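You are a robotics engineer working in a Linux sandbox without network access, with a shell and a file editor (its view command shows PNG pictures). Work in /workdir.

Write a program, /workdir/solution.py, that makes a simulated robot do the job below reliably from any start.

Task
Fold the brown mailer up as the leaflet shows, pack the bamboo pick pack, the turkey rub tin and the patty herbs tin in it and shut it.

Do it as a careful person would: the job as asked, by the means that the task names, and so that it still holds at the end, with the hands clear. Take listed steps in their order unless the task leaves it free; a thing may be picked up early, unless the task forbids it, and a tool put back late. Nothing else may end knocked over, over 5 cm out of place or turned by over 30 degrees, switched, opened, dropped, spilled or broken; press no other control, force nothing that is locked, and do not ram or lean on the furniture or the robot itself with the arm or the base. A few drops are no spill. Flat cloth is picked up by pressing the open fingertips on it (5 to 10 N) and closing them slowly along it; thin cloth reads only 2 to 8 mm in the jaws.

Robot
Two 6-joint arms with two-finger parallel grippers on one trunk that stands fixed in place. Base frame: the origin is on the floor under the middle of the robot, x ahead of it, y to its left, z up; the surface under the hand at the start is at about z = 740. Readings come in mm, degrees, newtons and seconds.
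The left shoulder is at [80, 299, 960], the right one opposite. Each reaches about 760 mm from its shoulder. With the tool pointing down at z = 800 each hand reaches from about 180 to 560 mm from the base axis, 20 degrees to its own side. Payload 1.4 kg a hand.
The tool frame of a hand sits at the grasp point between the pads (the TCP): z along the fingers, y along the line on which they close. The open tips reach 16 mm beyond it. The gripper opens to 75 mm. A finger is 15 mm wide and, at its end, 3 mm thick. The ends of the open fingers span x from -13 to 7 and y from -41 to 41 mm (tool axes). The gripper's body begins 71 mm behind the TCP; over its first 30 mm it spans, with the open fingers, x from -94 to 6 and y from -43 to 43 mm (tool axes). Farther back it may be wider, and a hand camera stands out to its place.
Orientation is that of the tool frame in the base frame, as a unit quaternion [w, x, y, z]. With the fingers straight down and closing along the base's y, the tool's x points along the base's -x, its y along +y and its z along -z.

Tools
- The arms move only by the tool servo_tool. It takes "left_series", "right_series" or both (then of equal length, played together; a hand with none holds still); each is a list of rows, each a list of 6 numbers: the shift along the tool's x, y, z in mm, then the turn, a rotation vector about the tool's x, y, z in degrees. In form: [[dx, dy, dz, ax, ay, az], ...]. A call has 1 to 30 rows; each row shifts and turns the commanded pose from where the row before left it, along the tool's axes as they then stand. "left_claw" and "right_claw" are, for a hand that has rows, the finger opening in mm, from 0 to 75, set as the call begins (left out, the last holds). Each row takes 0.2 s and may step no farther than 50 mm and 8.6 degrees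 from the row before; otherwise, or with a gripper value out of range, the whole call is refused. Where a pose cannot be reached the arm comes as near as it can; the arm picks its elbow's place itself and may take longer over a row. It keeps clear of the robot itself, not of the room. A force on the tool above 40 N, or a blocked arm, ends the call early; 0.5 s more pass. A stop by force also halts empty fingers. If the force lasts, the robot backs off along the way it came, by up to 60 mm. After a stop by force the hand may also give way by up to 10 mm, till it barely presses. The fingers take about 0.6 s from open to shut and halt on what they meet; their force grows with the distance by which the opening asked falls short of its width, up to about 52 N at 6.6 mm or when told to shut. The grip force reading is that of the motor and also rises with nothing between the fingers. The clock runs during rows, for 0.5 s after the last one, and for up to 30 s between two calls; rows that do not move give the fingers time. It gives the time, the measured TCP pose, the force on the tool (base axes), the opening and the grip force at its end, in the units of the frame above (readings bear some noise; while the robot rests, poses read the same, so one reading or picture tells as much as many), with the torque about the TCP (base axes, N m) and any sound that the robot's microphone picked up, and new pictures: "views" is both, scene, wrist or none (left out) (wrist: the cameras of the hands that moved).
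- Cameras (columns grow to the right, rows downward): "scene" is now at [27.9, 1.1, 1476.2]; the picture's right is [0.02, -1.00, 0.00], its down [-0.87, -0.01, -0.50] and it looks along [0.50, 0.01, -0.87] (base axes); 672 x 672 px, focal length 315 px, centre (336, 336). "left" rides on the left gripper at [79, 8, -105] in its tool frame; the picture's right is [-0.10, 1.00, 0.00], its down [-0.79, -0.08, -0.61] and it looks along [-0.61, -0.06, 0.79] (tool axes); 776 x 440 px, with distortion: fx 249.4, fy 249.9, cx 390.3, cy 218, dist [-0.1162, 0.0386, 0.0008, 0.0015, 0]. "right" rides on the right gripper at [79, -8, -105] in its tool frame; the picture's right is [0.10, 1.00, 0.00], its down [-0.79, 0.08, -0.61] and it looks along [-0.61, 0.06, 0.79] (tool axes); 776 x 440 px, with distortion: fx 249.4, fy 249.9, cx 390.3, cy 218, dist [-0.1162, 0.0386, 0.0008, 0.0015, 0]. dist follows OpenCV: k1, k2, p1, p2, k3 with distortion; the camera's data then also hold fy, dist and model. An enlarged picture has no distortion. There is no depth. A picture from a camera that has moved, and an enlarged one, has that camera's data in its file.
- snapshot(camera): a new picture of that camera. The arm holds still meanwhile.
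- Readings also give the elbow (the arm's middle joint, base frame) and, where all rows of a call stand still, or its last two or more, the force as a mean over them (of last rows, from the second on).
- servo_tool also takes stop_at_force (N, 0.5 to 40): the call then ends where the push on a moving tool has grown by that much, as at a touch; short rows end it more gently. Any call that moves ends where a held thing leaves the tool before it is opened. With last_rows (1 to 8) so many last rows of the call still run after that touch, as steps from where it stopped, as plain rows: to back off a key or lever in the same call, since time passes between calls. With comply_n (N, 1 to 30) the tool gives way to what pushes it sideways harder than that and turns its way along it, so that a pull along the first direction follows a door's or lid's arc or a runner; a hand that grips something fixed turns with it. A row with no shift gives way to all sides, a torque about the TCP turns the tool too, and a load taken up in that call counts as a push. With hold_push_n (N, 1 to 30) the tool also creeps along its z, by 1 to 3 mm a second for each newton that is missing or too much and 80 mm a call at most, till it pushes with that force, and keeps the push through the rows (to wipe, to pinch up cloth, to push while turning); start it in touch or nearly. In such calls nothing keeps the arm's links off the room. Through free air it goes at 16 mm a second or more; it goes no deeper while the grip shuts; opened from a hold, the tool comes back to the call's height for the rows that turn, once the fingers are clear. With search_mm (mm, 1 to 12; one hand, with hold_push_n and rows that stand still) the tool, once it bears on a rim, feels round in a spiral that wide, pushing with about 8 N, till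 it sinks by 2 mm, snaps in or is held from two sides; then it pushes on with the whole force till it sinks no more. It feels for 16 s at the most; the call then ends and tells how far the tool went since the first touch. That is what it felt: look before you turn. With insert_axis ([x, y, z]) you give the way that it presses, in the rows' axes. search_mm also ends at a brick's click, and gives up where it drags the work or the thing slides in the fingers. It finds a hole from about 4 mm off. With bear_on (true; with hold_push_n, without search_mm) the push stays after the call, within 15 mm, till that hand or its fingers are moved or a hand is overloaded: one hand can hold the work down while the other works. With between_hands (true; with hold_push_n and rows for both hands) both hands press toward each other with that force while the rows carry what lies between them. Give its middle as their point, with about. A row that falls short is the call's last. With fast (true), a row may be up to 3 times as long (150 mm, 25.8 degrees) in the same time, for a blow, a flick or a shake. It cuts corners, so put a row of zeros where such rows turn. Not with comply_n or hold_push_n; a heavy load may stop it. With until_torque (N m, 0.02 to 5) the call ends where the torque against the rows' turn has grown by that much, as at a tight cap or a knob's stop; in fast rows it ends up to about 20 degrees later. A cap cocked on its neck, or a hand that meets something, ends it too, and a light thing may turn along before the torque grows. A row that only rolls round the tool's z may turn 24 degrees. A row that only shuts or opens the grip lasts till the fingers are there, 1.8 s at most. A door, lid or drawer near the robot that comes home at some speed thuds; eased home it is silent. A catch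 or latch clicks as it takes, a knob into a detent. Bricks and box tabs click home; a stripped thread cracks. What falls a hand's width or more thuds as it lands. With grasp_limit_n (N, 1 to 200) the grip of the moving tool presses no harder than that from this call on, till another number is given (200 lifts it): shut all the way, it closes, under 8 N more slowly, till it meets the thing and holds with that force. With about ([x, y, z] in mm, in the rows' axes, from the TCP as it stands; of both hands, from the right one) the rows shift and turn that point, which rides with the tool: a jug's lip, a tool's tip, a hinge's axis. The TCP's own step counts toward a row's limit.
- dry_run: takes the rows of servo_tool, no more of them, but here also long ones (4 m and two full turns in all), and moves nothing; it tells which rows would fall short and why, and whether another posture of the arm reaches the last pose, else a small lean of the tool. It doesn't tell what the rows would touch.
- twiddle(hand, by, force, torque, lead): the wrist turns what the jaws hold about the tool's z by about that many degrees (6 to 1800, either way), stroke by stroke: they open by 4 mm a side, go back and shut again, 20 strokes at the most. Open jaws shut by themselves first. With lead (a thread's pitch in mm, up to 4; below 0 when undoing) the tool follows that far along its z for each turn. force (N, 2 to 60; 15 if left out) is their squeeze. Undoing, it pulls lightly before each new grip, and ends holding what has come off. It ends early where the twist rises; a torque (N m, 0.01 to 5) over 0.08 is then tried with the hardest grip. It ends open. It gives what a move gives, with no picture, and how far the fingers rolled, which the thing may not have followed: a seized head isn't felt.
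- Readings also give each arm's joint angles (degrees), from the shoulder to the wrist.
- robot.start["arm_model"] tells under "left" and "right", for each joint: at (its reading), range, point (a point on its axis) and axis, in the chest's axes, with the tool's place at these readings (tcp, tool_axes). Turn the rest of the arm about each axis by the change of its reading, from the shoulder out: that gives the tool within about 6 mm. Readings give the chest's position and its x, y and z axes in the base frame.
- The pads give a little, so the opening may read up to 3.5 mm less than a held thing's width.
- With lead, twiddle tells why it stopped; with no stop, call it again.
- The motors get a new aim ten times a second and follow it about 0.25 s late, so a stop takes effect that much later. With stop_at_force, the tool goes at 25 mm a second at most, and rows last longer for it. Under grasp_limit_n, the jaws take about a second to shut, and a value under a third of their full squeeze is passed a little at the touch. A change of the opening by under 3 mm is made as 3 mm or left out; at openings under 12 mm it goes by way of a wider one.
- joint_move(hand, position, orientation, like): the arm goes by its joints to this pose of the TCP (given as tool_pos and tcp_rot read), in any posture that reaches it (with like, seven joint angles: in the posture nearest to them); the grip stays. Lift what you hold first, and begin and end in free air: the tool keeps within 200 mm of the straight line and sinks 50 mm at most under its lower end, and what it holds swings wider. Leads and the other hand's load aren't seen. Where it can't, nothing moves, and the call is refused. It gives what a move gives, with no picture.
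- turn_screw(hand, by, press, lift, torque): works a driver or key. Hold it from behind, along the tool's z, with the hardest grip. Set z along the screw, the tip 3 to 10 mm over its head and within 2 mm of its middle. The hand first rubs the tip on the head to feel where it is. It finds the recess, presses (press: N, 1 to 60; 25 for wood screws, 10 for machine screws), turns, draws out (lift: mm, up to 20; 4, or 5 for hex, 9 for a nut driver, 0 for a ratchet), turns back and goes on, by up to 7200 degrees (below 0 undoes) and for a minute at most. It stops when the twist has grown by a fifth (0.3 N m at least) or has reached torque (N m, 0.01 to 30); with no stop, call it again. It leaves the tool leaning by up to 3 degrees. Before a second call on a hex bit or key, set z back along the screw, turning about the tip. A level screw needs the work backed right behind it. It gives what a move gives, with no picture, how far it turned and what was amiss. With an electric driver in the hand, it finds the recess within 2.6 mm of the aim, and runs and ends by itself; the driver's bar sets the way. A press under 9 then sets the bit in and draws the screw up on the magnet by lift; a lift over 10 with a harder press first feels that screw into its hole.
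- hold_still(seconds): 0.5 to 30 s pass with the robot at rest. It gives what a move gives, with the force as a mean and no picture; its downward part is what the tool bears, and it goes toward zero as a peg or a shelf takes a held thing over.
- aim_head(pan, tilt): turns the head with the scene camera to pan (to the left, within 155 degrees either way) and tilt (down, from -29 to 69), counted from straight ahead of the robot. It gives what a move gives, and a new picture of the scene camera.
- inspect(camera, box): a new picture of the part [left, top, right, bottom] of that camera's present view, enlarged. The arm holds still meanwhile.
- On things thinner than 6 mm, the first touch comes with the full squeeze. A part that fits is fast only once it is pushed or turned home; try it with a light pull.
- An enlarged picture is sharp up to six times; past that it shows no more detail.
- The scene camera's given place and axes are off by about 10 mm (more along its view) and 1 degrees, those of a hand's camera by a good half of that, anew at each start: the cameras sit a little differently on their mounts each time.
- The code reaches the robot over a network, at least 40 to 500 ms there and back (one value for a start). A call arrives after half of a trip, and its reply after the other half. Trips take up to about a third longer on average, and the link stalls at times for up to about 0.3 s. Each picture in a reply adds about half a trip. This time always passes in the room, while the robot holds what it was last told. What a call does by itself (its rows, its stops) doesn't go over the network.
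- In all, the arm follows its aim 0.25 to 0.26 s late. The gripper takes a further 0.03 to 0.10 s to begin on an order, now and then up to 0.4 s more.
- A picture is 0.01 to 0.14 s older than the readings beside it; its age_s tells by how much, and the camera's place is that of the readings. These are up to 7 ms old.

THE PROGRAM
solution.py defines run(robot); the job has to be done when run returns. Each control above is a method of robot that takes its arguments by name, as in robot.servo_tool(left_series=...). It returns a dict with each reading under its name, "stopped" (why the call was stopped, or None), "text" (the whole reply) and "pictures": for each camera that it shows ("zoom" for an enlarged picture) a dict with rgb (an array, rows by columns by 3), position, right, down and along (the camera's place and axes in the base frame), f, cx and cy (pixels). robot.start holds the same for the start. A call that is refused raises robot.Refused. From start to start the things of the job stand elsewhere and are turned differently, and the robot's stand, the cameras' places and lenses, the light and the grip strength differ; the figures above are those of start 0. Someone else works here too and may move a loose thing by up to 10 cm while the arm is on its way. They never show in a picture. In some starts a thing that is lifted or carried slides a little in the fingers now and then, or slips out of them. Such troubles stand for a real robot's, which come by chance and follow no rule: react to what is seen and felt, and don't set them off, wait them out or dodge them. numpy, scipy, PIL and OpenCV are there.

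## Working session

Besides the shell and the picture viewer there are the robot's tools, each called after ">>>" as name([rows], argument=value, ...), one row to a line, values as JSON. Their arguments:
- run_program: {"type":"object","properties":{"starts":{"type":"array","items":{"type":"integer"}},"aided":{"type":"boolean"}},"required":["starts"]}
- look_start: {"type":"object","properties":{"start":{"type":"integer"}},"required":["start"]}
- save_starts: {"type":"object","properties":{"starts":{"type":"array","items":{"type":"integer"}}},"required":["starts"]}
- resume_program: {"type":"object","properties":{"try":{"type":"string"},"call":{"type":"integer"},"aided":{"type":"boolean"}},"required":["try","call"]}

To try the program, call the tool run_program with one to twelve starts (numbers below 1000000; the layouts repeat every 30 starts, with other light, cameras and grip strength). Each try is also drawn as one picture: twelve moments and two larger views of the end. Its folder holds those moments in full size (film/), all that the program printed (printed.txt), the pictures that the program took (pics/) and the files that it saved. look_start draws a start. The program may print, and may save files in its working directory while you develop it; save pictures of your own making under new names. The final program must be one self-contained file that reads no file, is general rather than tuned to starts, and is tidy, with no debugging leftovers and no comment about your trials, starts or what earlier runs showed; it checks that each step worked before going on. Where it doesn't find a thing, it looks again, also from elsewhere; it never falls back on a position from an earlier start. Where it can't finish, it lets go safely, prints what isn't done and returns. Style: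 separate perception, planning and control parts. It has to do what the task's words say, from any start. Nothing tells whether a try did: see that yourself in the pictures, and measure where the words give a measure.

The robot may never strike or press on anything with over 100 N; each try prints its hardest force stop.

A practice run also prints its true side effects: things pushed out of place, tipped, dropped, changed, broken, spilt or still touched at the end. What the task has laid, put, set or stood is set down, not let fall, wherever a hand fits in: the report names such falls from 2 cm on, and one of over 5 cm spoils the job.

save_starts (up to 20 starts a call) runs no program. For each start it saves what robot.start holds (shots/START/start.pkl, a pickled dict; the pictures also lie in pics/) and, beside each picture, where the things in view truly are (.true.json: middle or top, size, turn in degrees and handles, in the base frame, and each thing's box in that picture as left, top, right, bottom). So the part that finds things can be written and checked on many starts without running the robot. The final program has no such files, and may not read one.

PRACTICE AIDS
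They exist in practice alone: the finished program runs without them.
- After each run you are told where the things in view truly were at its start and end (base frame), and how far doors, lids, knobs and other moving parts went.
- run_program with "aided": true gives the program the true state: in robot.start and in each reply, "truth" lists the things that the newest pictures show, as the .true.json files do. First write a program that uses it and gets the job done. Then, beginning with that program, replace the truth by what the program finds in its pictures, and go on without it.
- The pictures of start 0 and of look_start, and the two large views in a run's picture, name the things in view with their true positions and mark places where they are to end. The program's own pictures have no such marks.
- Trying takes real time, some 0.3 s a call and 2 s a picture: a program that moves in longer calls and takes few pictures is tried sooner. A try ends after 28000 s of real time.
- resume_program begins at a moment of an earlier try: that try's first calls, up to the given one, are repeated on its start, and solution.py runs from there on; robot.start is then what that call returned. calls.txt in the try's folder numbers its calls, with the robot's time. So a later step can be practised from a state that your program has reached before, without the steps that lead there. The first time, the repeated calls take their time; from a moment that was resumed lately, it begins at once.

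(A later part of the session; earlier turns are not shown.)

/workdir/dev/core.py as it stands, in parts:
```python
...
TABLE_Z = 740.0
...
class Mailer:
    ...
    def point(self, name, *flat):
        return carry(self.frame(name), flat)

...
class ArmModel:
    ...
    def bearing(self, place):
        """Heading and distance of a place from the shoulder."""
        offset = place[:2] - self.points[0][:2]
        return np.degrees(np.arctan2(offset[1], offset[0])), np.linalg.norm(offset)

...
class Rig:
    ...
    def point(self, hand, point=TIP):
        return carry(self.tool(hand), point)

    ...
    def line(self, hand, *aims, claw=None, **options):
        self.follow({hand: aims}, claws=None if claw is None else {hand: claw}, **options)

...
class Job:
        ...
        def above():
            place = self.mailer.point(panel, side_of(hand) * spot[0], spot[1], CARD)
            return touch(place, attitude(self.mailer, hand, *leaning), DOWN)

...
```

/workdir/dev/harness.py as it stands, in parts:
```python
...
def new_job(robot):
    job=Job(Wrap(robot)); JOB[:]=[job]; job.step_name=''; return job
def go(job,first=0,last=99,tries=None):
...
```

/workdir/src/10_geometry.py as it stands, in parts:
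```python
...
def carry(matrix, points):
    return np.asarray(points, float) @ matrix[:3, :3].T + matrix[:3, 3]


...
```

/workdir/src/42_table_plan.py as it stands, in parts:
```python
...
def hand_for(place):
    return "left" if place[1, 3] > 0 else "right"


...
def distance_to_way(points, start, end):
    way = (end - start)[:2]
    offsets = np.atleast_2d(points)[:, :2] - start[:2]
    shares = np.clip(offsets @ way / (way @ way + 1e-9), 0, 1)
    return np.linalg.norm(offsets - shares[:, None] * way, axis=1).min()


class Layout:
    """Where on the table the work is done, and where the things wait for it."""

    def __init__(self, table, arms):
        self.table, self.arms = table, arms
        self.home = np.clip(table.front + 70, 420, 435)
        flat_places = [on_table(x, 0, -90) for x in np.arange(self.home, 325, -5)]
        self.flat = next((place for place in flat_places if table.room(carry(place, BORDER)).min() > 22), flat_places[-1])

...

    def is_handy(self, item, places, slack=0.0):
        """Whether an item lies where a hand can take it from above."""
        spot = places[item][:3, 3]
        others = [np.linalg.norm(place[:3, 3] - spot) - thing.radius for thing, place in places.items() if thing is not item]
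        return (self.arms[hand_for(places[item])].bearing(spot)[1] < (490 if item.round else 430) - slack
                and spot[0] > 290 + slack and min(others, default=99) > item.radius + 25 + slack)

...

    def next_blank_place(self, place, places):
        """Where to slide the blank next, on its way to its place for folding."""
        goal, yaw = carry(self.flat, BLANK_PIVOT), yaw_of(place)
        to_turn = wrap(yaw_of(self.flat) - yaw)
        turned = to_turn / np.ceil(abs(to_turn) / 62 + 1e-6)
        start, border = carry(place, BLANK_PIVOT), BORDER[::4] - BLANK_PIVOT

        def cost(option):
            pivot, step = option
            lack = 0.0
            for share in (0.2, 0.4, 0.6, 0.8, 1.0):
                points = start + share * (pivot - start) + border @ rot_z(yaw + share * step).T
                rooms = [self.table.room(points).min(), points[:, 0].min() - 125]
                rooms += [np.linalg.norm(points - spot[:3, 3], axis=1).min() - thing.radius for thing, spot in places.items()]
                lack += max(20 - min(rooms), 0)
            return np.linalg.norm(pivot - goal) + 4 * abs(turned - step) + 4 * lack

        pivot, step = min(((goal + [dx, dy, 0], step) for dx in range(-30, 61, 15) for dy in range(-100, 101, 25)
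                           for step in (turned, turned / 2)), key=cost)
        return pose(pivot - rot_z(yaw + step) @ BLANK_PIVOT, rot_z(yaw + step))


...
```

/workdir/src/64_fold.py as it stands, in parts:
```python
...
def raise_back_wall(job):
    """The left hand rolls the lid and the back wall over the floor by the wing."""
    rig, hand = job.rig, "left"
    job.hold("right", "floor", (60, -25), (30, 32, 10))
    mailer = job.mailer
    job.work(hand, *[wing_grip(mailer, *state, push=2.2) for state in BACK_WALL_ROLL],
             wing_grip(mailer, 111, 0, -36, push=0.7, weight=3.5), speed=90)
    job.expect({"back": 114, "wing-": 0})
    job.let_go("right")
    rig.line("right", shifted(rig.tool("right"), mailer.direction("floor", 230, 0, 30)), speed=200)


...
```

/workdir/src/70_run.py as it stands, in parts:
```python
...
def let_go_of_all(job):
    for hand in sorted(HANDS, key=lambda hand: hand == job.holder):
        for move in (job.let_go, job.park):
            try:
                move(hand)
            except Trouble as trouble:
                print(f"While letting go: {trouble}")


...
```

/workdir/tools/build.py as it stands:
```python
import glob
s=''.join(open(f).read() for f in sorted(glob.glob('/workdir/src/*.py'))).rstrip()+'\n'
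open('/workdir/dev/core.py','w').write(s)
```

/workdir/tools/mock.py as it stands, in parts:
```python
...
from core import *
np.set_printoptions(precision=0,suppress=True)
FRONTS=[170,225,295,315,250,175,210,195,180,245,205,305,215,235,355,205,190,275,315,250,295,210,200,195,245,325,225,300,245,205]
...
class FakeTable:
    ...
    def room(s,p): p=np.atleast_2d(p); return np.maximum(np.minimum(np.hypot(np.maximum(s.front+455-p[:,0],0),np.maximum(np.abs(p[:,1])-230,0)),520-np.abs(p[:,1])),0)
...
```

```bash
cd /workdir; python3 - <<'E'
p='src/42_table_plan.py'; s=open(p).read()
a=s.index('    def is_handy'); b=s.index('    def next_blank_place')
s=s[:a]+'''    def is_handy(self, item, places):
        """Whether an item lies where a hand can take it from above."""
        spot = places[item][:3, 3]
        distance = self.arms[hand_for(places[item])].bearing(spot)[1]
        return distance < (490 if item.round else 430) and spot[0] > 290 and gap_to_others(item, spot, places) > 15

    def is_stowed(self, item, places):
        return self.is_handy(item, places) and abs(places[item][1, 3]) > 335 + item.radius

    def stowage(self, item, places, obstacles):
        """The best spot beside the work to which an item can be slid in a straight line."""
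        start = places[item][:3, 3]
        obstacles = np.vstack([obstacles] + [carry(place, thing.corners) for thing, place in places.items() if thing is not item])
        nearest, farthest = max(self.table.front + 45 + item.radius, 325), 510 if item.round else 455
        spots = [np.array([x, np.sign(start[1]) * (y + item.radius), TABLE_Z])
                 for x in np.linspace(nearest, farthest, 2 + (nearest < 335)) for y in (362, 405)]
        return min(spots, key=lambda spot: np.linalg.norm(spot - start)
                   + 20 * max(35 - gap_to_others(item, spot, places), 0)
                   + 20 * max(item.radius + 12 - distance_to_way(obstacles, start, spot), 0)
                   + 20 * max(item.radius + 35 - self.table.room(spot)[0], 0))

'''+s[b:]
s=s.replace('''class Layout:''','''def gap_to_others(item, spot, places):
    return min((np.linalg.norm(place[:3, 3] - spot) - thing.radius - item.radius
                for thing, place in places.items() if thing is not item), default=np.inf)


class Layout:''').replace("lack += max(20 - min(rooms), 0)","lack += max(8 + 12 * share - min(rooms), 0)")
open(p,'w').write(s)
p='src/70_run.py'; s=open(p).read()
s=s.replace('''        for move in (job.let_go, job.park):
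''','''        at_work = hand in job.grips or job.rig.point(hand)[2] < TABLE_Z + 190
        for move in [job.let_go] * int(at_work) + [job.park]:
''')
open(p,'w').write(s)
E
python3 tools/build.py; python3 tools/mock.py all 0 2 | cut -d' ' -f1,6- ; CHECK=1 CL=4 python3 tools/mock.py 0 0 99
```

```text
0 cal12 i[ 325. -416.] i[325. 388.] B[364.  36.]-144 B[300.   0.]-90 B[315.  -0.]-90
1 cal10 i[418. 388.] i[325. 388.] B[378. -25.]-56 B[370.  -0.]-90
2 cal13 i[510. 388.] i[366. 388.] i[ 455. -416.] B[420.   0.]-90
3 cal13 i[ 455. -416.] i[510. 388.] B[420.   0.]-90
4 cal12 i[418. 388.] i[325. 388.] B[402.  39.]-150 B[395.   0.]-90
5 cal12 i[ 325. -416.] i[325. 388.] i[510. 388.] B[342.  31.]-134 B[315.   0.]-90
6 cal9 i[ 455. -416.] i[510. 388.] i[418. 388.] B[325.  -0.]-90 B[355.   0.]-90
7 cal12 i[418. 388.] i[325. 388.] B[340.  -0.]-90
8 cal13 i[ 455. -416.] B[330.   0.]-90
9 cal12 i[ 455. -416.] B[360.   0.]-90 B[390.   0.]-90
10 cal14 i[ 390. -416.] i[325. 388.] i[418. 388.] B[350.   0.]-90
11 cal13 i[510. 388.] i[ 455. -416.] i[376. 388.] B[420.  -0.]-90
12 cal13 i[ 325. -416.] i[418. 388.] i[325. 388.] B[373.  32.]-134 B[360.   0.]-90
13 cal14 i[ 455. -416.] i[510. 432.] B[380.  -0.]-90
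14 cal12 i[510. 388.] i[426. 388.] i[ 455. -416.] B[425.   0.]-90
15 cal10 i[ 455. -416.] B[376. -44.]14 B[367. -35.]-38 B[350.   0.]-90
16 cal14 i[ 390. -416.] i[510. 388.] i[418. 388.] B[378. -43.]17 B[368. -36.]-37 B[320.   0.]-90
17 cal14 i[ 455. -416.] i[346. 388.] i[510. 388.] B[420.  -0.]-90
18 cal13 i[510. 388.] i[ 455. -416.] i[386. 388.] B[420.   0.]-90
19 cal12 i[325. 388.] i[510. 388.] i[ 455. -416.] B[380.   0.]-90
20 cal11 i[ 455. -416.] i[510. 388.] i[366. 388.] B[405.  -0.]-90
21 cal13 i[510. 388.] i[ 325. -416.] i[418. 388.] B[325.   0.]-90 B[355.   0.]-90
22 cal14 i[ 325. -416.] i[510. 388.] B[356.  30.]-132 B[345.   0.]-90
23 cal12 i[ 325. -416.] i[510. 388.] i[325. 388.] B[310.   0.]-90 B[340.   0.]-90
24 cal13 i[ 455. -416.] i[325. 388.] i[510. 388.] B[437. -45.]3 B[404. -33.]-44 B[390.   0.]-90
25 cal11 i[510. 432.] i[ 455. -416.] B[420.   0.]-90
26 cal12 i[418. 388.] i[325. 388.] B[379. -27.]-53 B[370.  -0.]-90
27 cal12 i[ 455. -416.] i[510. 388.] i[372. 388.] B[405.   0.]-90
28 cal9 i[510. 388.] i[325. 388.] B[399. -27.]-54 B[390.   0.]-90
29 cal12 i[325. 388.] i[ 325. -416.] B[320.   0.]-90 B[350.  -0.]-90
0 562 s 287 calls cal12 i[ 325. -416.] i[325. 388.] B[364.  36.]-144 B[300.   0.]-90 B[315.  -0.]-90 cal14
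```

```bash
cd /workdir; sed -i 's/^np.set_printoptions(precision=0,suppress=True)$/np.set_printoptions(precision=0,suppress=True); del print/' tools/mock.py; CHECK=1 CL=3 python3 tools/mock.py 0 0 99 | cut -c1-230
```

```text
111 fold_long_walls:1699>raise_back_wall:1633>hold:1472 r:plate=17
116 fold_long_walls:1699>raise_back_wall:1638>let_go:1435 r:plate=14
117 fold_long_walls:1699>raise_back_wall:1639 r:plate=14 JOINT=2[[-30.0, -36.0, 163.0, 35.0, 51.0, -95.0]]
137 fold_ears:1762>fold_ear:1738>push_through:1507 l:front_ear-=-1f+ l:wing-=-2f+
138 fold_ears:1762>fold_ear:1746 l:wing-=-2f+
142 fold_ears:1762>fold_ear:1738>push_through:1507 l:front_ear-=1f- l:back_ear-=3f+
143 fold_ears:1762>fold_ear:1746 l:front_ear-=-1f-
156 fold_ears:1762>fold_ear:1738>push_through:1507 r:front_ear+=-1f-
161 fold_ears:1762>fold_ear:1738>push_through:1507 r:front_ear+=1f+ r:back_ear+=3f-
162 fold_ears:1762>fold_ear:1746 r:front_ear+=-1f+
169 fold_side:1833>roll_side_wall:1800 r:inner+=2f+
170 fold_side:1833>roll_side_wall:1801 r:inner+=-2f+
175 fold_side:1833>roll_side_wall:1806 r:front_ear+=-1f-
176 fold_side:1833>roll_side_wall:1808 r:back_ear+=3f- r:front_ear+=-1f-
193 fold_side:1833>roll_side_wall:1800 l:inner-=2f-
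194 fold_side:1833>roll_side_wall:1801 l:inner-=-2f-
199 fold_side:1833>roll_side_wall:1806 l:front_ear-=-1f+
200 fold_side:1833>roll_side_wall:1808 l:back_ear-=3f+ l:front_ear-=-1f+
251 shut:2015>clamp_lid:1938  JOINT=7[[-2.0, 55.0, 60.0, 81.0, 20.0, -95.0]]
253 shut:2015>clamp_lid:1943>pinch:1496 l:wing-=-2f-
254 shut:2015>clamp_lid:1945 l:wing-=-2f-
257 shut:2017>fold_wing:1956 l:wing-=-2f- r:wing+=0f+
258 shut:2017>fold_wing:1957 r:wing+=-2f+ l:wing-=-2f-
259 shut:2017>fold_wing:1959 l:wing-=-2f-
260 shut:2017>fold_wing:1960>pinch:1496 r:wing+=-2f- l:wing-=-2f-
261 shut:2017>fold_wing:1962 r:wing+=-0f- l:wing-=-2f-
262 shut:2018>let_go_of_lid:1969 l:wing-=-2f- r:wing+=-0f-
263 shut:2018>let_go_of_lid:1971 r:wing+=-0f-
264 shut:2018>let_go_of_lid:1972 r:wing+=-1f+
266 shut:2019>fold_wing:1956 r:wing+=-1f+
267 shut:2019>fold_wing:1957 l:wing-=0f- r:wing+=-1f+
268 shut:2019>fold_wing:1959 r:wing+=-1f+
269 shut:2019>fold_wing:1960>pinch:1496 l:wing-=-2f- r:wing+=-1f+
270 shut:2019>fold_wing:1962 l:wing-=-2f- r:wing+=-1f+
271 shut:2020>lower_lid:1980 l:wing-=-1f- r:wing+=-1f+
272 shut:2021>let_go_of_lid:1969 l:wing-=-1f- r:wing+=-1f+
273 shut:2021>let_go_of_lid:1971 r:wing+=-1f+
274 shut:2021>let_go_of_lid:1972 r:wing+=-1f+
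276 shut:2024>tuck_in:1988>push_through:1505 r:wing+=-1f+
277 shut:2024>tuck_in:1988>push_through:1507 r:wing+=-1f+
278 shut:2024>tuck_in:1991 r:wing+=-1f+
279 shut:2024>tuck_in:1994 r:wing+=-1f+
280 shut:2025>press_lid_home:2000 r:wing+=-1f+
281 shut:2025>press_lid_home:2002>let_go:1430 r:wing+=-1f+
0 562 s 287 calls cal12 i[ 325. -416.] i[325. 388.] B[364.  36.]-144 B[300.   0.]-90 B[315.  -0.]-90 cal14
```

```bash
cd /workdir; wc -l src/*.py | tail -22; sed -i 's/    rig.line("right", shifted(rig.tool("right"), mailer.direction("floor", 230, 0, 30)), speed=200)/    rig.line("right", shifted(rig.tool("right"), mailer.direction("floor", 230, np.clip(400 - mailer.place[0, 3], 0, 70), 30)), speed=200)/' src/64_fold.py; python3 tools/build.py; CHECK=1 CL=3 python3 tools/mock.py 0 0 4 | cut -c1-200;  CHECK=1 CL=6 python3 tools/mock.py 14 0 11 | grep -v "fold_ear\|roll_side" | cut -c1-200
cat > solution.py <<'E'
import sys; sys.path.insert(0,'/workdir/dev')
from harness import *
@quiet
def run(robot):
    go(new_job(robot),tries=2)
E
```

```text
   19 src/00_head.py
  117 src/10_geometry.py
  113 src/20_mailer.py
   23 src/21_items.py
  113 src/22_arm.py
  108 src/30_camera.py
  178 src/32_blank.py
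   63 src/34_table.py
  108 src/40_plan.py
  131 src/42_table_plan.py
  196 src/44_folds.py
  187 src/50_control.py
  154 src/60_job.py
   75 src/62_prepare.py
  250 src/64_fold.py
   91 src/66_pack.py
  103 src/68_shut.py
   49 src/70_run.py
 2078 total
111 fold_long_walls:1699>raise_back_wall:1633>hold:1472 r:plate=17
116 fold_long_walls:1699>raise_back_wall:1638>let_go:1435 r:plate=14
117 fold_long_walls:1699>raise_back_wall:1639  JOINT=7[[-19.0, -17.0, 155.0, 16.0, 55.0, -82.0]]
0 248 s 134 calls cal12 i[ 325. -416.] i[325. 388.] B[364.  36.]-144 B[300.   0.]-90 B[315.  -0.]-90 cal14
109 fold_long_walls:1699>raise_back_wall:1638>let_go:1435 r:lid=4rail r:tuck=4rail
226 pack:1920>put_in:1895 l:inner+=6f-
239 pack:1920>put_in:1895 l:inner-=6f+
14 477 s 242 calls cal12 i[510. 388.] i[426. 388.] i[ 455. -416.] B[425.   0.]-90 cal14
```

>>> run_program(starts=[0,14,16], aided=true)

```text
start 0: the program ran to its end; ended at 519 s after 332 calls; force stops 0; side effects: none; picture: runs/060_start0/film.png
truly, at the start (base frame, mm): brown mailer middle [405.0, 183.0, 741.0], turned 162.0 degrees; bamboo pick pack middle [307.0, -386.0, 749.0], turned 104.0 degrees; brown mailer inside top [404.0, 180.0, 743.0], turned 162.0 degrees; turkey rub tin middle [460.0, 465.0, 750.0], turned 68.0 degrees; patty herbs tin middle [254.0, 386.0, 750.0], turned 116.0 degrees; brown mailer right lid wing middle [247.0, 50.0, 741.0], turned to 0.0 degrees (shut 90.0, open 0.0); brown mailer right front ear middle [317.0, 302.0, 741.0], turned to -0.0 degrees (shut 90.0, open 0.0); brown mailer right wall top middle [248.0, 233.0, 741.0], turned to 0.0 degrees (shut 90.0, open 0.0); brown mailer right outer wall middle [281.0, 223.0, 741.0], turned to -0.0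 degrees (shut 90.0, open 0.0); brown mailer lid middle [352.0, 17.0, 741.0], turned to -0.0 degrees (shut 90.0, open 0.0); brown mailer right inner wall middle [216.0, 244.0, 741.0], turned to 0.0 degrees (shut 90.0, open 0.0); brown mailer tuck flap middle [327.0, -62.0, 741.0], turned to -0.0 degrees (shut 90.0, open 0.0); brown mailer right back ear middle [265.0, 137.0, 741.0], turned to 0.0 degrees (shut 90.0, open 0.0); brown mailer back wall middle [379.0, 99.0, 741.0], turned to -0.0 degrees (shut 90.0, open 0.0); brown mailer front wall middle [432.0, 267.0, 741.0], turned to 0.0 degrees (shut 90.0, open 0.0); brown mailer left lid wing middle [457.0, -17.0, 741.0], turned to 0.0 degrees (shut 90.0, open 0.0)
truly, at the end (base frame, mm): brown mailer middle [319.0, 33.0, 741.0], turned -93.0 degrees; bamboo pick pack middle [307.0, -386.0, 749.0], turned 104.0 degrees; brown mailer inside top [323.0, 33.0, 743.0], turned -93.0 degrees; turkey rub tin middle [460.0, 465.0, 750.0], turned 68.0 degrees; patty herbs tin middle [322.0, 396.0, 750.0], turned 113.0 degrees; brown mailer left inner wall middle [328.0, 232.0, 742.0], turned to -0.0 degrees (shut 90.0, open 0.0); brown mailer left wall top middle [327.0, 198.0, 742.0], turned to 0.0 degrees (shut 90.0, open 0.0); brown mailer right inner wall middle [309.0, -166.0, 742.0], turned to 0.0 degrees (shut 90.0, open 0.0); brown mailer left front ear middle [238.0, 157.0, 742.0], turned to 0.0 degrees (shut 90.0, open 0.0); brown mailer left outer wall middle [325.0, 163.0, 742.0], turned to 0.0 degrees (shut 90.0, open 0.0); brown mailer right wall top middle [310.0, -132.0, 742.0], turned to 0.0 degrees (shut 90.0, open 0.0); brown mailer left back ear middle [411.0, 148.0, 742.0], turned to 0.1 degrees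 (shut 90.0, open 0.0); brown mailer right outer wall middle [312.0, -97.0, 741.0], turned to -0.0 degrees (shut 90.0, open 0.0); brown mailer right front ear middle [226.0, -83.0, 742.0], turned to 0.0 degrees (shut 90.0, open 0.0); brown mailer right back ear middle [399.0, -91.0, 742.0], turned to 0.0 degrees (shut 90.0, open 0.0); brown mailer left lid wing middle [498.0, 134.0, 742.0], turned to 0.1 degrees (shut 90.0, open 0.0)
truly, parts that move: brown mailer right lid wing turns from 90 (shut) to 0 (open) degrees: 0 at the start, 0 to 0.1 on the way, 0.1 at the end; brown mailer right front ear turns from 90 (shut) to 0 (open) degrees: -0 at the start, -0 to -0 on the way, 0 at the end; brown mailer right wall top turns from 90 (shut) to 0 (open) degrees: 0 at the start, 0 to 0 on the way, 0 at the end; brown mailer right outer wall turns from 90 (shut) to 0 (open) degrees: -0 at the start, -0 to -0 on the way, -0 at the end; brown mailer lid turns from 90 (shut) to 0 (open) degrees: -0 at the start, -0 to 0.1 on the way, 0 at the end; brown mailer right inner wall turns from 90 (shut) to 0 (open) degrees: 0 at the start, 0 to 0 on the way, 0 at the end; brown mailer tuck flap turns from 90 (shut) to 0 (open) degrees: -0 at the start, -0 to 0.1 on the way, 0.1 at the end; brown mailer right back ear turns from 90 (shut) to 0 (open) degrees: 0 at the start, 0 to 0.2 on the way, 0 at the end
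FAILED 2 lay the mailer ready

start 14: the program ran to its end; ended at 656 s after 463 calls; force stops 0; side effects: none; picture: runs/060_start14/film.png
truly, at the start (base frame, mm): brown mailer middle [439.0, 76.0, 741.0], turned -91.0 degrees; bamboo pick pack middle [556.0, -266.0, 749.0], turned -41.0 degrees; brown mailer inside top [443.0, 76.0, 743.0], turned -91.0 degrees; turkey rub tin middle [604.0, 272.0, 750.0], turned 77.0 degrees; patty herbs tin middle [692.0, 356.0, 750.0], turned 65.0 degrees; brown mailer right front ear middle [350.0, -42.0, 741.0], turned to -0.0 degrees (shut 90.0, open 0.0); brown mailer left inner wall middle [444.0, 275.0, 741.0], turned to 0.0 degrees (shut 90.0, open 0.0); brown mailer left front ear middle [356.0, 198.0, 741.0], turned to -0.0 degrees (shut 90.0, open 0.0); brown mailer left wall top middle [443.0, 241.0, 741.0], turned to 0.0 degrees (shut 90.0, open 0.0); brown mailer right inner wall middle [434.0, -123.0, 741.0], turned to 0.0 degrees (shut 90.0, open 0.0); brown mailer right wall top middle [435.0, -89.0, 741.0], turned to 0.0 degrees (shut 90.0, open 0.0); brown mailer left outer wall middle [443.0, 206.0, 741.0], turned to -0.0 degrees (shut 90.0, open 0.0); brown mailer right outer wall middle [436.0, -54.0, 741.0], turned to -0.0 degrees (shut 90.0, open 0.0); brown mailer front wall middle [352.0, 78.0, 741.0], turned to -0.0 degrees (shut 90.0, open 0.0); brown mailer left back ear middle [529.0, 194.0, 741.0], turned to 0.0 degrees (shut 90.0, open 0.0); brown mailer right back ear middle [523.0, -46.0, 741.0], turned to 0.0 degrees (shut 90.0, open 0.0)
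truly, at the end (base frame, mm): brown mailer middle [497.0, 3.0, 741.0], turned -90.0 degrees; brown mailer right wall top middle [496.0, -92.0, 805.0], turned to 80.6 degrees (shut 90.0, open 0.0); brown mailer left wall top middle [498.0, 98.0, 805.0], turned to 80.2 degrees (shut 90.0, open 0.0); brown mailer right outer wall middle [496.0, -96.0, 773.0], turned to 89.6 degrees (shut 90.0, open 0.0); brown mailer right inner wall middle [496.0, -89.0, 775.0], turned to 98.7 degrees (shut 90.0, open 0.0); brown mailer left outer wall middle [498.0, 101.0, 773.0], turned to 89.6 degrees (shut 90.0, open 0.0); brown mailer left inner wall middle [498.0, 94.0, 775.0], turned to 99.1 degrees (shut 90.0, open 0.0); brown mailer right lid wing middle [497.0, -79.0, 780.0], turned to 103.3 degrees (shut 90.0, open 0.0); brown mailer left lid wing middle [499.0, 85.0, 779.0], turned to 101.8 degrees (shut 90.0, open 0.0)
truly, parts that move: brown mailer right front ear turns from 90 (shut) to 0 (open) degrees: -0 at the start, -0 to 159.2 on the way, 89.5 at the end; brown mailer left inner wall turns from 90 (shut) to 0 (open) degrees: 0 at the start, 0 to 108 on the way, 99.1 at the end; brown mailer left front ear turns from 90 (shut) to 0 (open) degrees: -0 at the start, -0 to 164.7 on the way, 89.5 at the end; brown mailer left wall top turns from 90 (shut) to 0 (open) degrees: 0 at the start, 0 to 98.1 on the way, 80.2 at the end; brown mailer right inner wall turns from 90 (shut) to 0 (open) degrees: 0 at the start, 0 to 110.2 on the way, 98.7 at the end; brown mailer right wall top turns from 90 (shut) to 0 (open) degrees: 0 at the start, 0 to 97.4 on the way, 80.6 at the end; brown mailer left outer wall turns from 90 (shut) to 0 (open) degrees: -0 at the start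, -0 to 90.4 on the way, 89.6 at the end; brown mailer right outer wall turns from 90 (shut) to 0 (open) degrees: -0 at the start, -0 to 90.4 on the way, 89.6 at the end

start 16: the program ran to its end; ended at 926 s after 593 calls; force stops 1, the hardest at 40 N; side effects: none; picture: runs/060_start16/film.png
truly, at the start (base frame, mm): brown mailer middle [481.0, -12.0, 741.0], turned 70.0 degrees; bamboo pick pack middle [376.0, -341.0, 749.0], turned -5.0 degrees; brown mailer inside top [478.0, -10.0, 743.0], turned 70.0 degrees; turkey rub tin middle [533.0, 299.0, 750.0], turned 92.0 degrees; patty herbs tin middle [439.0, 298.0, 750.0], turned -61.0 degrees; brown mailer left back ear middle [360.0, -96.0, 741.0], turned to 0.0 degrees (shut 90.0, open 0.0); brown mailer left lid wing middle [280.0, -57.0, 741.0], turned to 0.0 degrees (shut 90.0, open 0.0); brown mailer left wall top middle [426.0, -167.0, 741.0], turned to 0.0 degrees (shut 90.0, open 0.0); brown mailer left inner wall middle [415.0, -199.0, 741.0], turned to 0.0 degrees (shut 90.0, open 0.0); brown mailer left outer wall middle [438.0, -134.0, 741.0], turned to -0.0 degrees (shut 90.0, open 0.0); brown mailer lid middle [317.0, 47.0, 741.0], turned to -0.0 degrees (shut 90.0, open 0.0); brown mailer back wall middle [398.0, 18.0, 741.0], turned to -0.0 degrees (shut 90.0, open 0.0); brown mailer tuck flap middle [239.0, 75.0, 741.0], turned to -0.0 degrees (shut 90.0, open 0.0); brown mailer left front ear middle [523.0, -154.0, 741.0], turned to -0.0 degrees (shut 90.0, open 0.0); brown mailer front wall middle [564.0, -41.0, 741.0], turned to 0.0 degrees (shut 90.0, open 0.0); brown mailer right lid wing middle [354.0, 151.0, 741.0], turned to 0.0 degrees (shut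 90.0, open 0.0)
truly, at the end (base frame, mm): brown mailer right wall top middle [472.0, -98.0, 805.0], turned to 80.1 degrees (shut 90.0, open 0.0); brown mailer left wall top middle [469.0, 92.0, 805.0], turned to 80.5 degrees (shut 90.0, open 0.0); brown mailer right outer wall middle [472.0, -102.0, 773.0], turned to 89.6 degrees (shut 90.0, open 0.0); brown mailer left outer wall middle [469.0, 95.0, 773.0], turned to 89.6 degrees (shut 90.0, open 0.0); brown mailer right inner wall middle [472.0, -95.0, 775.0], turned to 99.1 degrees (shut 90.0, open 0.0); brown mailer left inner wall middle [469.0, 88.0, 775.0], turned to 98.7 degrees (shut 90.0, open 0.0); brown mailer right lid wing middle [472.0, -85.0, 780.0], turned to 103.3 degrees (shut 90.0, open 0.0); brown mailer left lid wing middle [470.0, 79.0, 779.0], turned to 102.3 degrees (shut 90.0, open 0.0)
truly, parts that move: brown mailer left back ear turns from 90 (shut) to 0 (open) degrees: 0 at the start, -47 to 161.6 on the way, 89.5 at the end; brown mailer left lid wing turns from 90 (shut) to 0 (open) degrees: 0 at the start, -12.2 to 172 on the way, 102.3 at the end; brown mailer left wall top turns from 90 (shut) to 0 (open) degrees: 0 at the start, 0 to 98 on the way, 80.5 at the end; brown mailer left inner wall turns from 90 (shut) to 0 (open) degrees: 0 at the start, 0 to 108.6 on the way, 98.7 at the end; brown mailer left outer wall turns from 90 (shut) to 0 (open) degrees: -0 at the start, -0 to 90.4 on the way, 89.6 at the end; brown mailer lid turns from 90 (shut) to 0 (open) degrees: -0 at the start, -34.1 to 91.3 on the way, 91.3 at the end; brown mailer back wall turns from 90 (shut) to 0 (open) degrees: -0 at the start, -0 to 153.3 on the way, 91.1 at the end; brown mailer tuck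 flap turns from 90 (shut) to 0 (open) degrees: -0 at the start, -1.3 to 115.2 on the way, 88.3 at the end
```

```bash
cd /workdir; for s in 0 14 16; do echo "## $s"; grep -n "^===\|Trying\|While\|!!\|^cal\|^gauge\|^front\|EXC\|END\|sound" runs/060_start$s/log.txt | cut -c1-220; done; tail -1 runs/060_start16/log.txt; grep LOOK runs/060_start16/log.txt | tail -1
```

```text
## 0
1:=== 0 calibrate the cameras call 0
17:cal 7 of 12 tips 11 rms [1.  0.8 0.4 0.4 0.3 0.5] scene [-6.7 15.3  6.7 -0.8 -1.4 -0.5] [ 0.  -0.1 -0.   0.5  0.3  0.1]
18:gauge [-0.5 -2.9] -0.54
19:=== 1 find the things call 31
21:front 185.0 home 420.0 flat 330.0 {'tur': array([466.2, 456.6]), 'pat': array([258.7, 382.4]), 'bam': array([ 299.2, -395.3])}
22:=== 2 lay the mailer ready call 36
136:Trying to lay the mailer ready: the mailer could not be laid ready
252:Trying to lay the mailer ready: the mailer could not be laid ready
## 14
1:=== 0 calibrate the cameras call 0
17:cal 6 of 11 tips 10 rms [1.5 1.2 0.6 0.5 0.4 0.3] scene [  2.9  -3.3 -15.9   0.5   0.4  -0.3] [-0.   0.   0.  -0.2 -0.   0. ]
18:gauge [-14.8   1.9] -1.10
19:=== 1 find the things call 31
21:front 335.0 home 420.0 flat 420.0 {'tur': array([594.6, 264.6]), 'pat': array([683. , 348.4]), 'bam': array([ 537.5, -274.9])}
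22:=== 2 lay the mailer ready call 36
52:=== 3 calibrate at the place of work call 81
69:cal 12 of 23 tips 23 rms [1.5 1.2 0.6 0.4 0.3 0.4] scene [  3.5  -2.2 -15.9   0.5   0.4  -0.2] [ 0.3  0.4  0.1 -0.3 -0.1  0.3 -0.3 -0.4 -0.   0.1  0.  -0.2]
70:gauge [-13.5  -2.8] -0.37
71:=== 4 fold the back and front walls call 114
131:=== 5 fold the left ears call 193
144:=== 6 fold the right ears call 209
168:=== 7 fold the right side wall call 239
191:  sound 266 click, click
197:=== 8 fold the left side wall call 272
220:  sound 297 click, click
226:=== 9 pack the bamboo pick pack call 303
252:=== 10 pack the turkey rub tin call 338
272:=== 11 pack the patty herbs tin call 367
293:=== 12 shut the lid call 397
342:END call 463
## 16
1:=== 0 calibrate the cameras call 0
19:cal 7 of 14 tips 12 rms [1.  1.3 0.5 0.3 0.4 0.5] scene [18.9  3.9 11.1  0.5 -0.7 -0.4] [-0.  -0.  -0.   0.  -0.2  0. ]
20:gauge [10.4 -0.8] 0.36
21:=== 1 find the things call 35
23:front 220.0 home 420.0 flat 420.0 {'tur': array([545. , 302.6]), 'pat': array([451. , 302.1]), 'bam': array([ 386.6, -340.5])}
24:=== 2 lay the mailer ready call 40
104:  !! 150 servo_tool stopped in row 6 (right hand): the force on the tool passed its limit at 40 N (the readings are from after the stop); the commanded pose is now the measured one []
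106:Trying to lay the mailer ready: a move was cut short (stopped in row 6 (right hand): the force on the tool passed its limit at 40 N (the readings are from after the stop); the commanded pose is now the measured one)
142:=== 3 calibrate at the place of work call 196
159:cal 13 of 27 tips 23 rms [1.9 1.7 2.4 1.9 2.2 0.6] scene [18.4  5.4 10.7  0.3 -0.7 -0.6] [ 0.7 -0.1  0.  -1.  -0.5 -0.2 -0.7  0.1 -0.1  1.1  0.3  0.3]
160:gauge [10.  -1.5] 0.11
161:=== 4 fold the back and front walls call 229
222:=== 5 fold the left ears call 309
235:=== 6 fold the right ears call 326
259:=== 7 fold the right side wall call 356
282:  sound 383 click, click
288:=== 8 fold the left side wall call 389
313:  sound 416 click, click
319:=== 9 pack the bamboo pick pack call 422
348:=== 10 pack the turkey rub tin call 460
370:Trying to pack the turkey rub tin: the turkey rub tin is not seen in the mailer
375:=== 11 pack the patty herbs tin call 498
395:=== 12 shut the lid call 527
444:END call 593
END call 593
593 LOOK shut>press_lid_home:2011 [480.4  -3.7] -89.0  fe+90 r+80 fe-90 r-80 o+90 o-90 i+99 i-99 w+103 w-102 be-90 | prior off 0 t=925 real=2101
```

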